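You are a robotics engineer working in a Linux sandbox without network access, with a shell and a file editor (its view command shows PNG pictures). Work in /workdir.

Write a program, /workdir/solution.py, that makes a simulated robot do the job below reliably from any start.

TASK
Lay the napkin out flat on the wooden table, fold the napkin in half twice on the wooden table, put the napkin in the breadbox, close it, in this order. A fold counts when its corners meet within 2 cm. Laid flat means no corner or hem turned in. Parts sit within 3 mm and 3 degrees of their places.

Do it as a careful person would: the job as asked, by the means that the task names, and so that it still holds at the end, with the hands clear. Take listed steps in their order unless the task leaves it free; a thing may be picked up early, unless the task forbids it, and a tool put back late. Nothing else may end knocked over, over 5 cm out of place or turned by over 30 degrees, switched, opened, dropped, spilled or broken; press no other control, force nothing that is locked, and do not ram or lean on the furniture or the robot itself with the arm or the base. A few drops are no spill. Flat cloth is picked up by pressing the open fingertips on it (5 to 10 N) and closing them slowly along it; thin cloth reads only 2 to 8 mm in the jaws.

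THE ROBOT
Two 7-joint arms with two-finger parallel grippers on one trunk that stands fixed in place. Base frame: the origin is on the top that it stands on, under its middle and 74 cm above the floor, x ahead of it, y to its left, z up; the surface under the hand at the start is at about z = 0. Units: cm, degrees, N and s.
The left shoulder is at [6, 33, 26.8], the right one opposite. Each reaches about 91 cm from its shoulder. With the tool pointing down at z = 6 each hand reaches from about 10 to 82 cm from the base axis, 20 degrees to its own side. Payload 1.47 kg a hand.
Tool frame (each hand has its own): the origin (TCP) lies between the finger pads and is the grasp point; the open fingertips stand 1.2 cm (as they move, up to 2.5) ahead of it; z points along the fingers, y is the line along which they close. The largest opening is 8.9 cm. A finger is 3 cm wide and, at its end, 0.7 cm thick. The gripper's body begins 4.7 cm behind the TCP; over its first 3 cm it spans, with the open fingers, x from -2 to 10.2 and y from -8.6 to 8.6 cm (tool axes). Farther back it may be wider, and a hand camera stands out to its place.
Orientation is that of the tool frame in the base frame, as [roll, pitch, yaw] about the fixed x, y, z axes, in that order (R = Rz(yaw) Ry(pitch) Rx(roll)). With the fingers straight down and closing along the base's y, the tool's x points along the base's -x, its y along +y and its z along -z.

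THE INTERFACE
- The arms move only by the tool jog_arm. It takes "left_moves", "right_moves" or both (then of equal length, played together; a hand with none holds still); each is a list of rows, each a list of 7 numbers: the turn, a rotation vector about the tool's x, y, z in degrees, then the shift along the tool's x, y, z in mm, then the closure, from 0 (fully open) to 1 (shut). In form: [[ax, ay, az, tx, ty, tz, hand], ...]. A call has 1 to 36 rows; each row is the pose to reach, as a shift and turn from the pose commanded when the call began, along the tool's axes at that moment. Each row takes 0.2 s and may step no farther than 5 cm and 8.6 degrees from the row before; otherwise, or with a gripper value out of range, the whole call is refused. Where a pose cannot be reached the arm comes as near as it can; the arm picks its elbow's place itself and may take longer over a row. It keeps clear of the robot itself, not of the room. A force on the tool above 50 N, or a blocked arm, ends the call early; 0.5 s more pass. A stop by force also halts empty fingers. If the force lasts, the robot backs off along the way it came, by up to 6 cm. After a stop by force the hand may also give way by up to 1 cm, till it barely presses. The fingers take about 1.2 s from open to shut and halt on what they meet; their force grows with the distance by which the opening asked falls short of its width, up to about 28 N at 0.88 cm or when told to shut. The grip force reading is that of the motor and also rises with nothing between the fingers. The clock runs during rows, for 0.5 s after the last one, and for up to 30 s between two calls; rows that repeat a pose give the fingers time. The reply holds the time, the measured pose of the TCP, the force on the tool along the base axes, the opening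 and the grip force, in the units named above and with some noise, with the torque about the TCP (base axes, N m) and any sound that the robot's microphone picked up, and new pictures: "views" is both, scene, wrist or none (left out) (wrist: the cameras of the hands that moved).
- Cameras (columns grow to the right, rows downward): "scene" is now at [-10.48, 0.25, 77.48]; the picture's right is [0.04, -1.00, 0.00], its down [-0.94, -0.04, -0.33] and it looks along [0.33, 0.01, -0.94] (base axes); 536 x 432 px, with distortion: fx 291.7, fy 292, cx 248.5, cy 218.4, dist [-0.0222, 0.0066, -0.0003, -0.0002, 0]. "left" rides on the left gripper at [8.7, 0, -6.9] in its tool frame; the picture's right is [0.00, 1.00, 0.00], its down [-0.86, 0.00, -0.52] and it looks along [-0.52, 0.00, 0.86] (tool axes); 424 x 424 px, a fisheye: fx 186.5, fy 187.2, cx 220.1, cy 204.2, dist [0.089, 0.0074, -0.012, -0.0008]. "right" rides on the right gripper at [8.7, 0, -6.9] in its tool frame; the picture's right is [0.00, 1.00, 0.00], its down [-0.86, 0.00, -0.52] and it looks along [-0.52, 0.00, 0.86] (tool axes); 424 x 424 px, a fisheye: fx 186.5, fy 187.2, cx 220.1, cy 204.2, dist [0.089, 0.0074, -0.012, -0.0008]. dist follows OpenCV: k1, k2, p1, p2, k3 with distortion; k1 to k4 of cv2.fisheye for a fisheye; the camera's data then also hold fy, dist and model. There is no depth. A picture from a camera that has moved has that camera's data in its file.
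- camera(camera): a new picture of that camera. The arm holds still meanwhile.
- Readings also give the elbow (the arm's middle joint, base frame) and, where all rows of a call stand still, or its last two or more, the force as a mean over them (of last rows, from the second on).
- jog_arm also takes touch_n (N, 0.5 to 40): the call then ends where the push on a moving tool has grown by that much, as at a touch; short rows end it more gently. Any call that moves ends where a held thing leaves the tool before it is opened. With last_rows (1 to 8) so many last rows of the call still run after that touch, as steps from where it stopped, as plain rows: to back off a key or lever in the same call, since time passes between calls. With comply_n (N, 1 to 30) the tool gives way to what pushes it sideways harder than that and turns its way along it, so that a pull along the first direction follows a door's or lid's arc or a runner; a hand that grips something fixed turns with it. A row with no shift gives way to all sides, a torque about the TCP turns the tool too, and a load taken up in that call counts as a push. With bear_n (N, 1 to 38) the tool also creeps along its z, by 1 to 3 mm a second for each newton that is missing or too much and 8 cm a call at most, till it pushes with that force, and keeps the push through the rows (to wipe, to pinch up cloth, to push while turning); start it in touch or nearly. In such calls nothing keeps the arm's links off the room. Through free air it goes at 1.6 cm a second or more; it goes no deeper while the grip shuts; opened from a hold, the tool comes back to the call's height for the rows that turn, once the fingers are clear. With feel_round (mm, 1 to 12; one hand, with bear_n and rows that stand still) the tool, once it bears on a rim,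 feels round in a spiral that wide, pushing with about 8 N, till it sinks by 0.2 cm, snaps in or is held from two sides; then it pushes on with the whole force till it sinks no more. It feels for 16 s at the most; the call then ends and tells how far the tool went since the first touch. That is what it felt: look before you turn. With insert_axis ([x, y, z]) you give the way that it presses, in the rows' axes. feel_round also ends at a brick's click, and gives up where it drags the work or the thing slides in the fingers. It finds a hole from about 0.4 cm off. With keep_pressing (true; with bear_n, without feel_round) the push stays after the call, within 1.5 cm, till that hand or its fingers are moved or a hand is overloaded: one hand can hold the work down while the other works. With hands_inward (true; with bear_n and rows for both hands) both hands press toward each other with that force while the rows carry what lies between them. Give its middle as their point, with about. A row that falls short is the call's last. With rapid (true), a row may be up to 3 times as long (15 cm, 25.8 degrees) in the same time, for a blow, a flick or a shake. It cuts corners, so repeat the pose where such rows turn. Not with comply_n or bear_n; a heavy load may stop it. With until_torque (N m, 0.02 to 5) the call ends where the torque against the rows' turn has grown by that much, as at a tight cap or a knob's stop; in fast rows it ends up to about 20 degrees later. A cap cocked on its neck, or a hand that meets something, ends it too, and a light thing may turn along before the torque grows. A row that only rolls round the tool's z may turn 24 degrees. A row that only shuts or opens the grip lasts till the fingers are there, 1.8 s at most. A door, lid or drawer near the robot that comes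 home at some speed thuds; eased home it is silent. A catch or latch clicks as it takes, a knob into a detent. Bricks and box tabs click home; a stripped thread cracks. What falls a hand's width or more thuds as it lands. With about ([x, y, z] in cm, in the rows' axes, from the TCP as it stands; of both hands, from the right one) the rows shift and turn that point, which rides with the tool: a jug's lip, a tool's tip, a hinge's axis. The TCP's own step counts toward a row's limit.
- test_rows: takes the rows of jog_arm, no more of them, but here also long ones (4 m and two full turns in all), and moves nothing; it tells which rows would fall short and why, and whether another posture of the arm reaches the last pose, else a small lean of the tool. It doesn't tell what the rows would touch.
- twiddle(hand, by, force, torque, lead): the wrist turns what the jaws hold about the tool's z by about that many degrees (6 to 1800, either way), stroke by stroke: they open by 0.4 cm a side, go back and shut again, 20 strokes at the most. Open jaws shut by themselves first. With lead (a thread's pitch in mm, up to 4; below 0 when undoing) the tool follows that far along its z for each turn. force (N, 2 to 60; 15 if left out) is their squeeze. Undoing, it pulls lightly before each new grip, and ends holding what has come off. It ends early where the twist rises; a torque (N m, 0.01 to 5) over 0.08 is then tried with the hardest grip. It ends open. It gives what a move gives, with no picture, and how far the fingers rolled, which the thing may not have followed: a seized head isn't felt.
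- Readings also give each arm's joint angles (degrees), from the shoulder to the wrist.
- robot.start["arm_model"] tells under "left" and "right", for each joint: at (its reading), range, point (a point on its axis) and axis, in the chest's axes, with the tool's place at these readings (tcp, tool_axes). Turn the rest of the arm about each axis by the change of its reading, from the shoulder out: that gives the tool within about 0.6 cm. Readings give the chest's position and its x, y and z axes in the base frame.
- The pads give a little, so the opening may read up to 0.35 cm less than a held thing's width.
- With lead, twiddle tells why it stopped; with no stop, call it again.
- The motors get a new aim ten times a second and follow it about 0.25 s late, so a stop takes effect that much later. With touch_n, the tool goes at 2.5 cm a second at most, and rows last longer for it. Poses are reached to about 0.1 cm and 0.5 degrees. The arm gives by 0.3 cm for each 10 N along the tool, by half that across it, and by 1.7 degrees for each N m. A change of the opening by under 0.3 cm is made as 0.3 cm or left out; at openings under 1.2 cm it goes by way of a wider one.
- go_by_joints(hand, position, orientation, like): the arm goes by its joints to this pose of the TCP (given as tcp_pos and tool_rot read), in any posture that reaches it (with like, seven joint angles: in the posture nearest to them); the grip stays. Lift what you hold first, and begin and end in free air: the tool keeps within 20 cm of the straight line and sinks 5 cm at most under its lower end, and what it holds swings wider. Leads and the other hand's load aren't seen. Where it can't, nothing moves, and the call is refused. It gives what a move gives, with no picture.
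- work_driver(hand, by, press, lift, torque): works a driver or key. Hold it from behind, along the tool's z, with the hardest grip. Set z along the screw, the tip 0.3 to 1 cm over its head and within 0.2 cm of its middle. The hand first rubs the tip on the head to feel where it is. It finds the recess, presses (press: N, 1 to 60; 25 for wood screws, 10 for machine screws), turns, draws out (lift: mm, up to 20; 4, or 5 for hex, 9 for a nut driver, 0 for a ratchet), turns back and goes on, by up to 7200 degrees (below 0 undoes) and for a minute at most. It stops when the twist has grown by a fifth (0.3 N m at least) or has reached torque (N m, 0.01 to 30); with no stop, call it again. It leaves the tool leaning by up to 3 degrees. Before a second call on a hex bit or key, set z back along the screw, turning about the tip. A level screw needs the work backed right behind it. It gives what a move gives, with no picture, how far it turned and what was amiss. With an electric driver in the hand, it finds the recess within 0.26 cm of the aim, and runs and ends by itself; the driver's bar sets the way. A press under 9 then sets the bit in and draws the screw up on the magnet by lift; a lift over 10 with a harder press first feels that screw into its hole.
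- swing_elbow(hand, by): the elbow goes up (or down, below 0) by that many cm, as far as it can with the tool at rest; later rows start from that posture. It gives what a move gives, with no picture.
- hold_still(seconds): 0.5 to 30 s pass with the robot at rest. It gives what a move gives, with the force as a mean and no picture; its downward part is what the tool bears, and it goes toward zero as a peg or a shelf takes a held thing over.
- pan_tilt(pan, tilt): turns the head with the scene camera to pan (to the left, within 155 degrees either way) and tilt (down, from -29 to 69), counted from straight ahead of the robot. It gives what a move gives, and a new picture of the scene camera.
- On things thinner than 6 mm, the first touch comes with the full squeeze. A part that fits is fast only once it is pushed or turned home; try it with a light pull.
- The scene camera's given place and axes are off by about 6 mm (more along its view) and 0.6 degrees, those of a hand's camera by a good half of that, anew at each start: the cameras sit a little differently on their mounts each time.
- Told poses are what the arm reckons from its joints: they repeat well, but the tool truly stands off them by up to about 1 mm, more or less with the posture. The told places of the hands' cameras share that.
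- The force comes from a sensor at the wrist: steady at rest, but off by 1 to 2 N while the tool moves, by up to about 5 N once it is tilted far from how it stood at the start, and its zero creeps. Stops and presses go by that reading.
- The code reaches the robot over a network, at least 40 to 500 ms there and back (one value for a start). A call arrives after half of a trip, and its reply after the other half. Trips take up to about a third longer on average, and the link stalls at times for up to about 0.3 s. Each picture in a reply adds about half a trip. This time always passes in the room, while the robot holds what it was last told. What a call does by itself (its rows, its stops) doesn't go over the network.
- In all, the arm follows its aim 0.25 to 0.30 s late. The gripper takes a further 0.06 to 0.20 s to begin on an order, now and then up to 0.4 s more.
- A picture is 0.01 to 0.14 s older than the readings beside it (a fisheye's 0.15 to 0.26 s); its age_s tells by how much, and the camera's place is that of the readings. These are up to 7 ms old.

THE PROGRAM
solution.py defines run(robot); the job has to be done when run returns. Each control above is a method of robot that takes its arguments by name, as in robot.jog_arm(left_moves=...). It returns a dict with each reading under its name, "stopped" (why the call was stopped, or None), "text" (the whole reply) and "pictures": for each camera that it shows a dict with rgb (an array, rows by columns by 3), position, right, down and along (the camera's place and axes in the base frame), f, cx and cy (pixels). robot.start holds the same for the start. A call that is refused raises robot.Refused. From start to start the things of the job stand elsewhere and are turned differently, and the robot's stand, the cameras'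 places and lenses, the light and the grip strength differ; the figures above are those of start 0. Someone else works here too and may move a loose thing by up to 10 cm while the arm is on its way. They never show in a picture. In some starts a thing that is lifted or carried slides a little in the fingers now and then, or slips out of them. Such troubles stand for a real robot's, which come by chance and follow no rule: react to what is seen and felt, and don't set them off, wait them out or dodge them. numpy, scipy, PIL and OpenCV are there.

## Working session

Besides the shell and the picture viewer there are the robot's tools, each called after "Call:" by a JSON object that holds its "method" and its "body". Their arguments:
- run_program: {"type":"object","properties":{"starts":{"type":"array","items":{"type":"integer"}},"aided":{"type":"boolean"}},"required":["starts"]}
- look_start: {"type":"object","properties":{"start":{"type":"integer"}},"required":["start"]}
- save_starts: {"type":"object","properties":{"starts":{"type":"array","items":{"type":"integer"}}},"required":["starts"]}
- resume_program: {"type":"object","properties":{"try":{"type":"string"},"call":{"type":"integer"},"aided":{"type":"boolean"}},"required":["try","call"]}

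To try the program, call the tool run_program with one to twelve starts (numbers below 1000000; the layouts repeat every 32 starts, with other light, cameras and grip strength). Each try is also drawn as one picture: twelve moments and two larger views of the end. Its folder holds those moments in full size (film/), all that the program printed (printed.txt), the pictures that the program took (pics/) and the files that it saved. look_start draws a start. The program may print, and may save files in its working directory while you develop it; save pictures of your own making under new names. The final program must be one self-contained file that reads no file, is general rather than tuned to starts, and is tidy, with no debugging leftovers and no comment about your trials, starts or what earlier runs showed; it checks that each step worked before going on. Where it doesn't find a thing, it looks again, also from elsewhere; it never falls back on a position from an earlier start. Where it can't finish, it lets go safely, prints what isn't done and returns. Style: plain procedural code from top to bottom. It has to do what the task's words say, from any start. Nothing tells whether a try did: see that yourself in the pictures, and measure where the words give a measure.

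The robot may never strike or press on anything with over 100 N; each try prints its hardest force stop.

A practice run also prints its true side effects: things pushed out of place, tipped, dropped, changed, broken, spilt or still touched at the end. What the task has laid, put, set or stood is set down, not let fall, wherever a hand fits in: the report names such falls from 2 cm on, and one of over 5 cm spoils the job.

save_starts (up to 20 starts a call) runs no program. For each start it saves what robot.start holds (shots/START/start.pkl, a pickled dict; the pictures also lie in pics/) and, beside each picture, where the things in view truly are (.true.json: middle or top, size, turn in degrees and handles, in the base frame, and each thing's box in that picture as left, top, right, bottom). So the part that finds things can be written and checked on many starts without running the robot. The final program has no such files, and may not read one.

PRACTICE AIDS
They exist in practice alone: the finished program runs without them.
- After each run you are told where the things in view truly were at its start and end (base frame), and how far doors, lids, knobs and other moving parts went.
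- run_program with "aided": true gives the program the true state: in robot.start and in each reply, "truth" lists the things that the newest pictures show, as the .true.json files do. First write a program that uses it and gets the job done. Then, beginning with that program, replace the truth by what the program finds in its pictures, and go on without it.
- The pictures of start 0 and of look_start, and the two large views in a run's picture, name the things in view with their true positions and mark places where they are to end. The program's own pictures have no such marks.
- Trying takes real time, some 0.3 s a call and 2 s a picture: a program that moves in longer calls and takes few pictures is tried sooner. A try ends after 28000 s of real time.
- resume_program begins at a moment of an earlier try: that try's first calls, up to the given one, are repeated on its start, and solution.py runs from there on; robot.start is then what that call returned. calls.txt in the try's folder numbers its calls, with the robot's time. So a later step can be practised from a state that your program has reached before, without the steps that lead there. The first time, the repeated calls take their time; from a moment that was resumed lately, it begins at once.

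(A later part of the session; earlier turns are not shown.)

View /workdir/pics/m0.png

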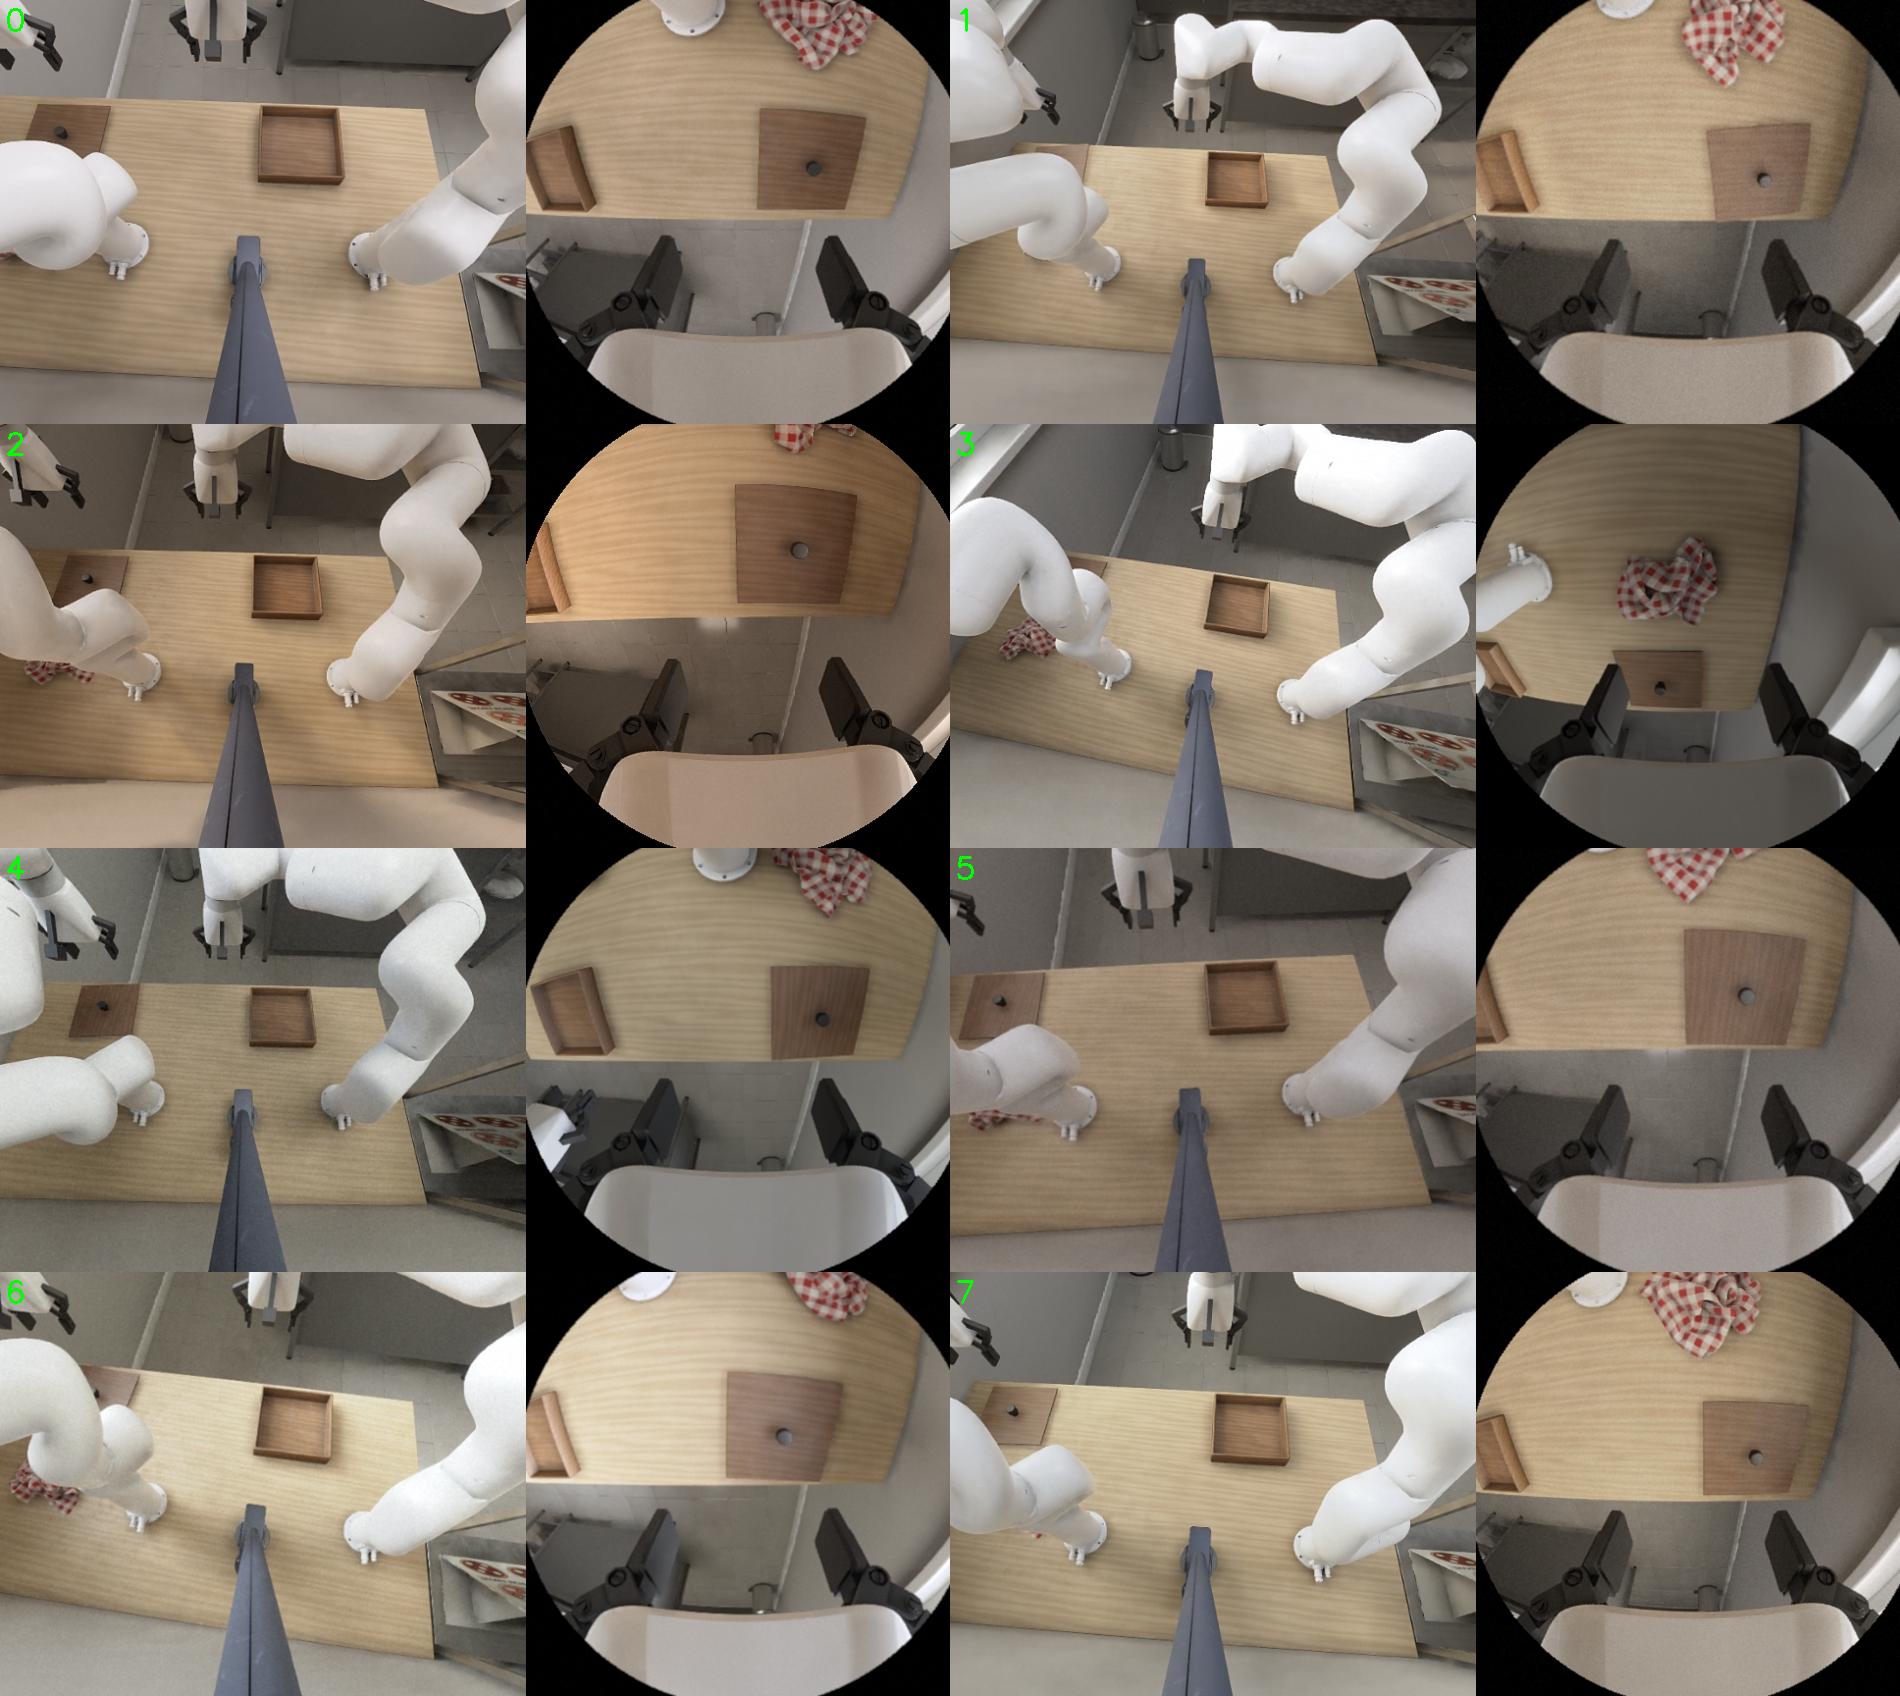

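View /workdir/pics/m2.png

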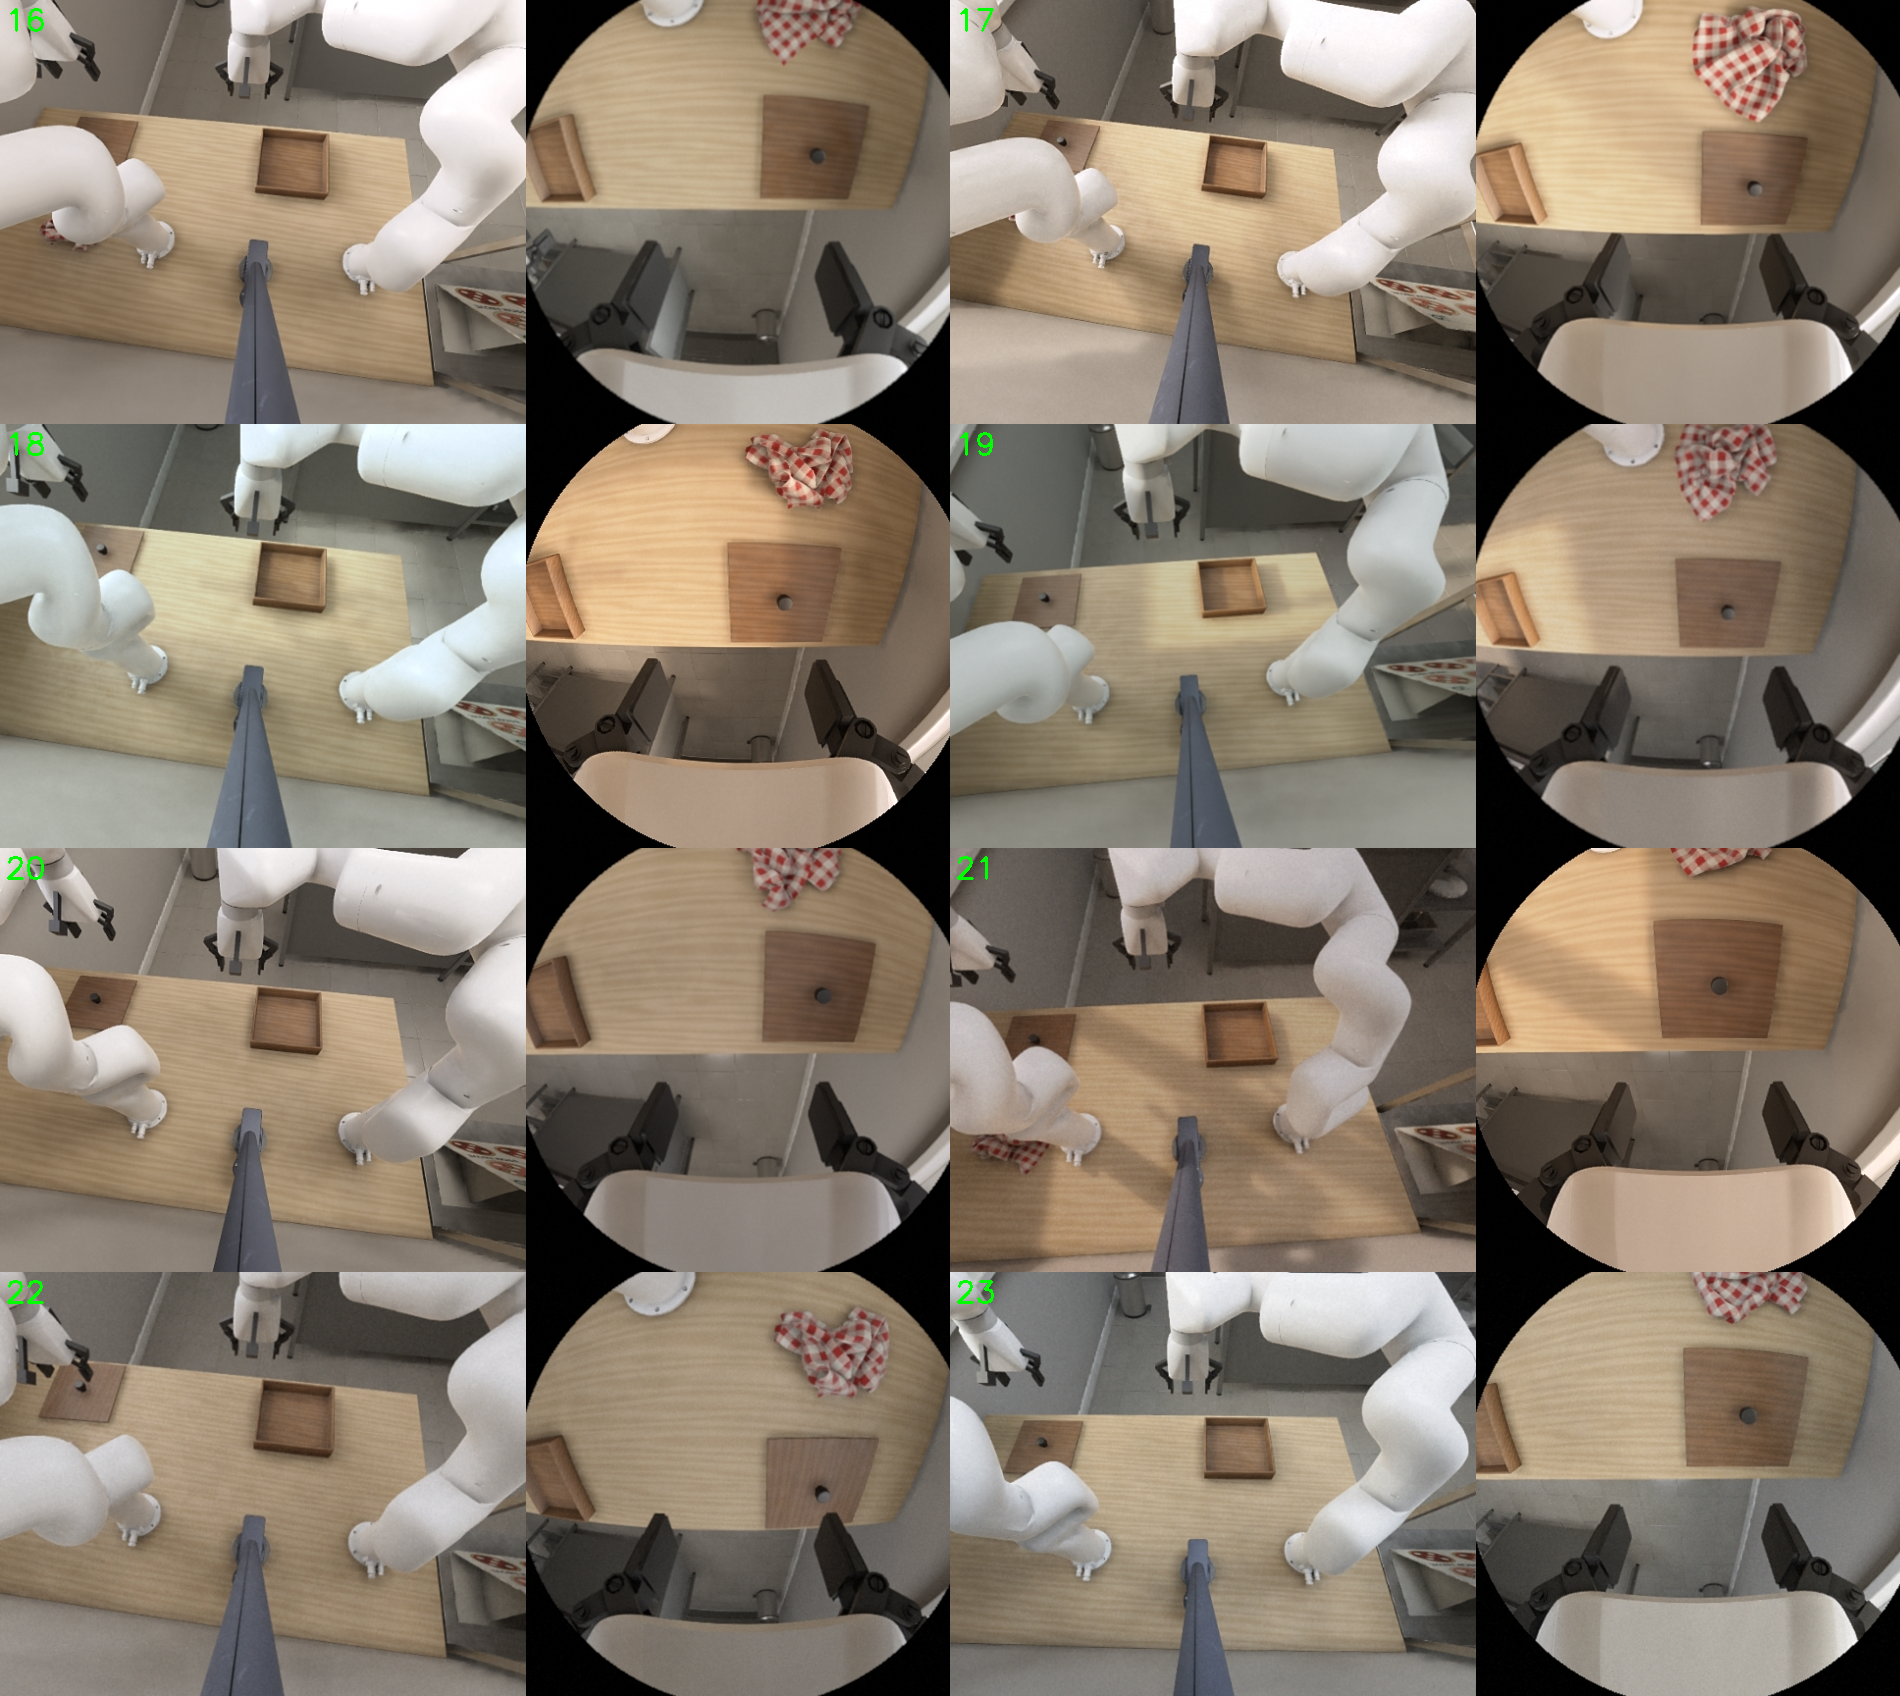

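```bash
mkdir -p /workdir/dev; cd /workdir/dev; cat > base.py <<'EOF'
import time
import numpy as np
import cv2
from scipy.spatial.transform import Rotation as Rot, Slerp

S = {}
HANDS = ("left", "right")


def down(yaw=0.0, lean=0.0):
    """Fingers down; yaw 0 has the camera on the robot's side; lean > 0 swings the fingertips away from the camera's side."""
    return (Rot.from_euler("z", yaw, degrees=True) * Rot.from_euler("y", -lean, degrees=True)).as_matrix() @ np.diag([-1.0, 1.0, -1.0])


def note(r):
    S["last"] = r
    for h in HANDS:
        if h + "_tcp_pos" in r:
            S[h] = (np.array(r[h + "_tcp_pos"], float), Rot.from_euler("xyz", r[h + "_tool_rot"], degrees=True).as_matrix())
    if "truth" in r:
        tr = r["truth"]
        for t in (tr["things"] if isinstance(tr, dict) else tr):
            S.setdefault("truth", {})[t["name"]] = t
    return r


def begin(robot, grips=None):
    S["robot"] = robot
    note(robot.start)
    S["grip"] = grips or {h: float(np.clip(1 - robot.start[h + "_grip_width"] / 8.9, 0, 1)) if robot.start[h + "_grip_width"] > 1.0 else 1.0 for h in HANDS}


def rows_for(h, poses, grips):
    p0, R0 = S[h]
    return [[*map(float, Rot.from_matrix(R0.T @ R).as_rotvec(degrees=True)), *map(float, R0.T @ (p - p0) * 10), float(g)] for (p, R), g in zip(poses, grips)]


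def play(paths, grips=None, views="none", **kw):
    n = len(next(iter(paths.values())))
    grips = grips or {}
    for i in range(0, n, 36):
        args = {}
        for h, poses in paths.items():
            g = np.broadcast_to(grips.get(h, S["grip"][h]), n)[i:i + 36]
            args[h + "_moves"] = rows_for(h, poses[i:i + 36], g)
            S["grip"][h] = float(g[-1])
        v = views if i + 36 >= n else "none"
        r = note(S["robot"].jog_arm(**args, views=v, **kw))
        if r["stopped"]:
            print("   stopped:", r["stopped"])
            break
    return r


def move(goals, step=4.0, turn=7.5, grips=None, views="none", **kw):
    """goals: hand -> (position, rotation) or a list of them."""
    goals = {h: (g if isinstance(g, list) else [g]) for h, g in goals.items()}
    cur = {h: S[h] for h in goals}
    paths = {h: [] for h in goals}
    for k in range(len(next(iter(goals.values())))):
        nxt = {h: (np.array(goals[h][k][0], float), cur[h][1] if goals[h][k][1] is None else goals[h][k][1]) for h in goals}
        rv = {h: Rot.from_matrix(cur[h][1].T @ nxt[h][1]).as_rotvec() for h in goals}
        n = max(1, *(int(np.ceil(max(np.linalg.norm(nxt[h][0] - cur[h][0]) / step, np.degrees(np.linalg.norm(rv[h])) / turn))) for h in goals))
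        for h in goals:
            for t in np.arange(1, n + 1) / n:
                paths[h].append((cur[h][0] + t * (nxt[h][0] - cur[h][0]), cur[h][1] @ Rot.from_rotvec(t * rv[h]).as_matrix()))
        cur = nxt
    return play(paths, grips, views, **kw)


def show(tag, *hands):
    r = S["last"]
    print(f"[{tag}] t={r.get('time_s')} real={time.time() - S.setdefault('t0', time.time()):.0f}")
    for h in hands:
        print("    ", h, *(f"{k}={r.get(h + '_' + k)}" for k in ("tcp_pos", "tool_rot", "force", "grip_width", "grip_force", "joint angles")))


def nap():
    t = S.get("truth", {}).get("napkin")
    print("     napkin", t and {k: v for k, v in t.items() if k not in ("name", "box", "corners")})
    return t
EOF
cat > e1.py <<'EOF'
def run(robot):
    import os
    print(os.getcwd(), [a for a in dir(robot) if not a.startswith('_')])
    begin(robot)
    show("start", *HANDS)
    t = nap()
    c = np.array(t["centre"])
    r = move({"left": ([c[0] + 4, c[1], 20], down(0))}, views="wrist")
    show("over", "left"); t = nap()
    print(r["text"])
    k = np.array(t["own_corners"][3])
    c = np.array(t["own_corners"][2])
    r = move({"left": ([c[0] - 1, c[1], 7], down(0))}, grips={"left": 0.5}, views="wrist")
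    show("low", "left")
    r = move({"left": ([c[0] - 1, c[1], 1], down(0))}, step=1, touch_n=4, views="wrist")
    show("touch", "left"); print(r["text"])
    r = play({"left": [S["left"]] * 10}, grips={"left": np.linspace(0.5, 1, 10)}, bear_n=7, views="wrist")
    show("pinch", "left"); print(r["text"])
    p = S["left"][0]
    r = move({"left": [([p[0], p[1], 25], down(0)), ([30, 45, 50], down(0)), ([36, 15, 55], down(0))], "right": [([38, -10, 33], down(0)), ([38, -25, 33], down(0)), ([38, -25, 33], down(0))]}, views="both")
    show("lifted", *HANDS); nap()
    r = note(robot.pan_tilt(pan=10, tilt=45))
    show("pan"); nap()
EOF
cat base.py e1.py > ../solution.py
```

```text
(no output)
```

Call:
{"method": "run_program", "body": {"starts": [1], "aided": true}}

```text
start 1: the program ran to its end; ended at 22 s after 6 calls; force stops 0; side effects: napkin is still touched; picture: runs/004_start1/film.png
truly, at the start (base frame, cm): napkin middle [13.9, 54.2, 1.9], its own corners [[11.4, 57.4, 0.1], [19.8, 62.3, 1.0], [26.4, 51.9, 0.1], [7.9, 45.8, 0.1]], 25% lying open; wooden table top [20.3, 16.0, 0.0], turned -90.0 degrees; breadbox inside top [43.3, -14.0, 0.6], turned 90.0 degrees; breadbox lid middle [46.6, 62.4, 2.1], turned 98.0 degrees; breadbox middle [43.3, -14.0, 2.5], turned 90.0 degrees
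truly, at the end (base frame, cm): napkin middle [32.5, 16.5, 33.8], its own corners [[28.7, 19.9, 11.7], [38.2, 14.3, 26.1], [39.0, 15.0, 52.3], [34.8, 10.5, 27.2]], 9% lying open; wooden table top [20.3, 16.0, 0.0], turned -90.0 degrees; breadbox inside top [43.3, -14.0, 0.6], turned 90.0 degrees; breadbox lid middle [46.6, 62.4, 2.1], turned 98.0 degrees; breadbox middle [43.3, -14.0, 2.5], turned 90.0 degrees
0, 9.8, 20.6, 129.2]
left_elbow: [7.59, 31.91, 56.51]
right_tcp_pos: [46.13, 3.76, 26.62]
right_tool_rot: [-180.0, 0.0, -180.0]
right_force: [0.0, -0.1, 0.0]
right_moment: [0.01, 0.01, -0.01]
right_grip_width: 8.87
right_grip_force: 0.1
right_joint angles: [36.1, 13.3, 7.2, 94.1, -1.8, 72.7, -136.3]
right_elbow: [15.21, -25.48, 54.09]
left joints allow a turn about the tool's z of: [360.0, -50.0]
chest position: [0.0, 0.01, 26.81]
chest axes: [[1.0, 0.0, 0.0], [0.0, 1.0, 0.0], [0.0, 0.0, 1.0]]
head pan, tilt: [3.3, 64.6]
stopped in row 6 (left hand): the force on the tool changed by as much as was asked; the commanded pose now lies on the row's line, as far along as the tool got
[pinch] t=15.6 real=53
     left tcp_pos=[25.47, 52.06, 2.6] tool_rot=[179.6, 0.3, -179.9] force=[-0.6, 1.3, 7.1] grip_width=0.24 grip_force=27.3 joint angles=[-62.3, -10.3, 20.8, 169.1, 10.3, 20.3, 128.7]
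time_s: 15.6
left_tcp_pos: [25.47, 52.06, 2.6]
left_tool_rot: [179.6, 0.3, -179.9]
left_force: [-0.6, 1.3, 7.1]
left_mean force: [-0.52, 0.31, 7.0]
left_moment: [0.04, 0.06, -0.01]
left_grip_width: 0.24
left_grip_force: 27.3
left_joint angles: [-62.3, -10.3, 20.8, 169.1, 10.3, 20.3, 128.7]
left_elbow: [7.51, 31.81, 56.5]
right_tcp_pos: [46.13, 3.76, 26.63]
right_tool_rot: [-180.0, 0.0, -180.0]
right_force: [0.0, 0.0, 0.0]
right_mean force: [0.03, -0.02, 0.01]
right_moment: [0.0, 0.01, 0.0]
right_grip_width: 8.87
right_grip_force: 0.2
right_joint angles: [36.1, 13.3, 7.2, 94.1, -1.8, 72.7, -136.3]
right_elbow: [15.1, -25.49, 54.1]
left joints allow a turn about the tool's z of: [360.0, -50.0]
chest position: [0.0, 0.01, 26.81]
chest axes: [[1.0, 0.0, 0.0001], [0.0, 1.0, 0.0001], [-0.0001, -0.0001, 1.0]]
head pan, tilt: [3.3, 64.6]
[lifted] t=20.5 real=82
     left tcp_pos=[36.07, 15.05, 54.75] tool_rot=[-179.7, -0.3, -180.0] force=[0.1, -0.1, 0.0] grip_width=0.24 grip_force=27.4 joint angles=[-85.9, -42.6, 46.6, 65.3, 46.4, 137.3, 169.5]
     right tcp_pos=[37.95, -25.03, 33.03] tool_rot=[-180.0, 0.0, -180.0] force=[0.0, 0.1, 0.0] grip_width=8.87 grip_force=0.0 joint angles=[25.5, -29.6, -8.7, 127.3, -4.4, 82.0, -161.4]
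     napkin {'centre': [33.2, 13.2, 33.8], 'top_z': 54.3, 'own_corners': [[30.4, 11.4, 11.5], [39.2, 9.3, 27.0], [39.0, 14.9, 52.3], [33.1, 6.4, 28.3]], 'lies_open': 0.08}
[pan] t=21.9 real=89
     napkin {'centre': [32.6, 16.2, 33.8], 'top_z': 54.4, 'own_corners': [[29.1, 19.3, 11.6], [38.2, 13.7, 26.1], [39.0, 15.0, 52.3], [34.3, 10.1, 27.3]], 'lies_open': 0.09}
```

```bash
cd /workdir/runs/004_start1; ls -R . | head -60; cat calls.txt; grep -v -E "^(right_|chest|head|left_)" printed.txt
```

```text
.:
calls.txt
film
film.png
pics
printed.txt
solution.py

./film:
00_0s.png
01_0s.png
02_7s.png
03_7s.png
04_16s.png
05_16s.png
06_20s.png
07_20s.png
08_22s.png
09_22s.png
10_22s.png
11_22s.png

./pics:
000_left.json
000_left.png
000_right.json
000_right.png
000_scene.json
000_scene.png
001_left.json
001_left.png
002_left.json
002_left.png
003_left.json
003_left.png
005_left.json
005_left.png
007_left.json
007_left.png
007_right.json
007_right.png
007_scene.json
007_scene.png
008_scene.json
008_scene.png
1 2.0 s jog_arm
2 3.6 s jog_arm
3 6.5 s jog_arm
4 15.6 s jog_arm
5 20.5 s jog_arm
6 21.9 s pan_tilt
/workdir/runs/004_start1 ['Refused', 'start']
[start] t=0.0 real=-0
     left tcp_pos=[38.57, 46.56, 34.42] tool_rot=[180.0, 0.0, 180.0] force=[0.0, 0.0, 0.0] grip_width=8.87 grip_force=0.0 joint angles=[-61.9, -29.1, 29.6, 121.0, 14.0, 84.9, 143.3]
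     right tcp_pos=[46.13, 3.76, 26.62] tool_rot=[-180.0, 0.0, -180.0] force=[0.0, 0.0, 0.0] grip_width=8.87 grip_force=0.2 joint angles=[36.1, 13.3, 7.2, 94.1, -1.8, 72.7, -136.3]
     napkin {'centre': [13.9, 54.2, 1.9], 'top_z': 6.7, 'own_corners': [[11.4, 57.4, 0.1], [19.8, 62.3, 1.0], [26.4, 51.9, 0.1], [7.9, 45.8, 0.1]], 'lies_open': 0.25}
[over] t=2.0 real=3
     left tcp_pos=[17.88, 54.16, 19.99] tool_rot=[-179.8, 0.2, -180.0] force=[0.0, 0.1, 0.3] grip_width=8.87 grip_force=0.1 joint angles=[-67.2, -47.4, 5.6, 159.5, 4.7, 67.8, 114.8]
     napkin {'centre': [13.9, 54.2, 1.9], 'top_z': 6.7, 'own_corners': [[11.4, 57.4, 0.1], [19.8, 62.3, 1.0], [26.4, 51.9, 0.1], [7.9, 45.8, 0.1]], 'lies_open': 0.25}
time_s: 2.0
left joints allow a turn about the tool's z of: [360.0, -130.0]
[low] t=3.6 real=7
     left tcp_pos=[25.38, 51.98, 6.95] tool_rot=[-180.0, -0.3, 179.9] force=[0.1, -0.1, -0.3] grip_width=4.44 grip_force=0.1 joint angles=[-60.6, -22.1, 19.3, 167.6, 12.4, 34.1, 127.0]
   stopped: stopped in row 6 (left hand): the force on the tool changed by as much as was asked; the commanded pose now lies on the row's line, as far along as the tool got
[touch] t=6.5 real=18
     left tcp_pos=[25.46, 51.94, 2.49] tool_rot=[179.8, -0.1, 180.0] force=[0.0, -0.3, 2.4] grip_width=4.44 grip_force=0.4 joint angles=[-62.6, -10.0, 21.3, 169.0, 9.8, 20.6, 129.2]
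time_s: 6.5
left joints allow a turn about the tool's z of: [360.0, -50.0]
stopped in row 6 (left hand): the force on the tool changed by as much as was asked; the commanded pose now lies on the row's line, as far along as the tool got
[pinch] t=15.6 real=53
     left tcp_pos=[25.47, 52.06, 2.6] tool_rot=[179.6, 0.3, -179.9] force=[-0.6, 1.3, 7.1] grip_width=0.24 grip_force=27.3 joint angles=[-62.3, -10.3, 20.8, 169.1, 10.3, 20.3, 128.7]
time_s: 15.6
left joints allow a turn about the tool's z of: [360.0, -50.0]
[lifted] t=20.5 real=82
     left tcp_pos=[36.07, 15.05, 54.75] tool_rot=[-179.7, -0.3, -180.0] force=[0.1, -0.1, 0.0] grip_width=0.24 grip_force=27.4 joint angles=[-85.9, -42.6, 46.6, 65.3, 46.4, 137.3, 169.5]
     right tcp_pos=[37.95, -25.03, 33.03] tool_rot=[-180.0, 0.0, -180.0] force=[0.0, 0.1, 0.0] grip_width=8.87 grip_force=0.0 joint angles=[25.5, -29.6, -8.7, 127.3, -4.4, 82.0, -161.4]
     napkin {'centre': [33.2, 13.2, 33.8], 'top_z': 54.3, 'own_corners': [[30.4, 11.4, 11.5], [39.2, 9.3, 27.0], [39.0, 14.9, 52.3], [33.1, 6.4, 28.3]], 'lies_open': 0.08}
[pan] t=21.9 real=89
     napkin {'centre': [32.6, 16.2, 33.8], 'top_z': 54.4, 'own_corners': [[29.1, 19.3, 11.6], [38.2, 13.7, 26.1], [39.0, 15.0, 52.3], [34.3, 10.1, 27.3]], 'lies_open': 0.09}
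```

View /workdir/runs/004_start1/film.png

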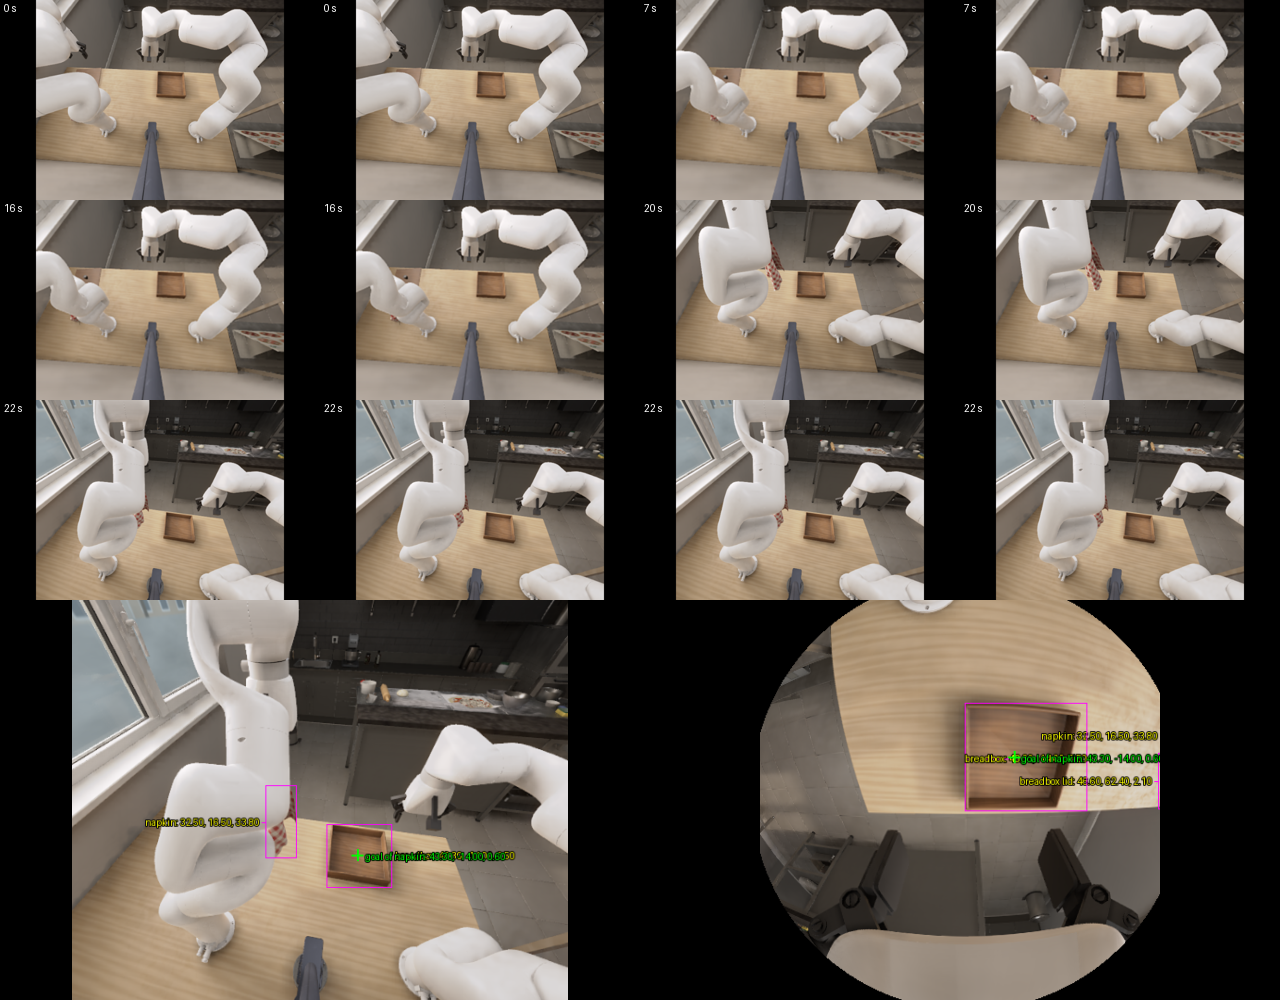

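```bash
cd /workdir; cat > dev/mont.py <<'EOF'
import sys,cv2,numpy as np,os
# mont.py out cols height files...
out,cols,H=sys.argv[1],int(sys.argv[2]),int(sys.argv[3])
ims=[]
for f in sys.argv[4:]:
    a=cv2.imread(f)
    a=cv2.resize(a,(int(a.shape[1]*H/a.shape[0]),H),interpolation=cv2.INTER_CUBIC if H>a.shape[0] else cv2.INTER_AREA)
    p=f.split('/'); lab=[x for x in p if 'start' in x]
    cv2.putText(a,(lab[0].split('_',1)[1] +' ' if lab and '_' in lab[0] else '')+p[-1][:-4],(3,14),0,0.5,(0,255,0),1); ims.append(a)
W=max(a.shape[1] for a in ims)
ims=[np.pad(a,((0,0),(0,W-a.shape[1]),(0,0))) for a in ims]
while len(ims)%cols: ims.append(np.zeros_like(ims[0]))
cv2.imwrite(out,np.vstack([np.hstack(ims[i:i+cols]) for i in range(0,len(ims),cols)]))
EOF
python3 dev/mont.py pics/a.png 3 560 runs/004_start1/pics/00{1,2,3,5,7}_left.png runs/004_start1/pics/007_scene.png
```

```text
(no output)
```

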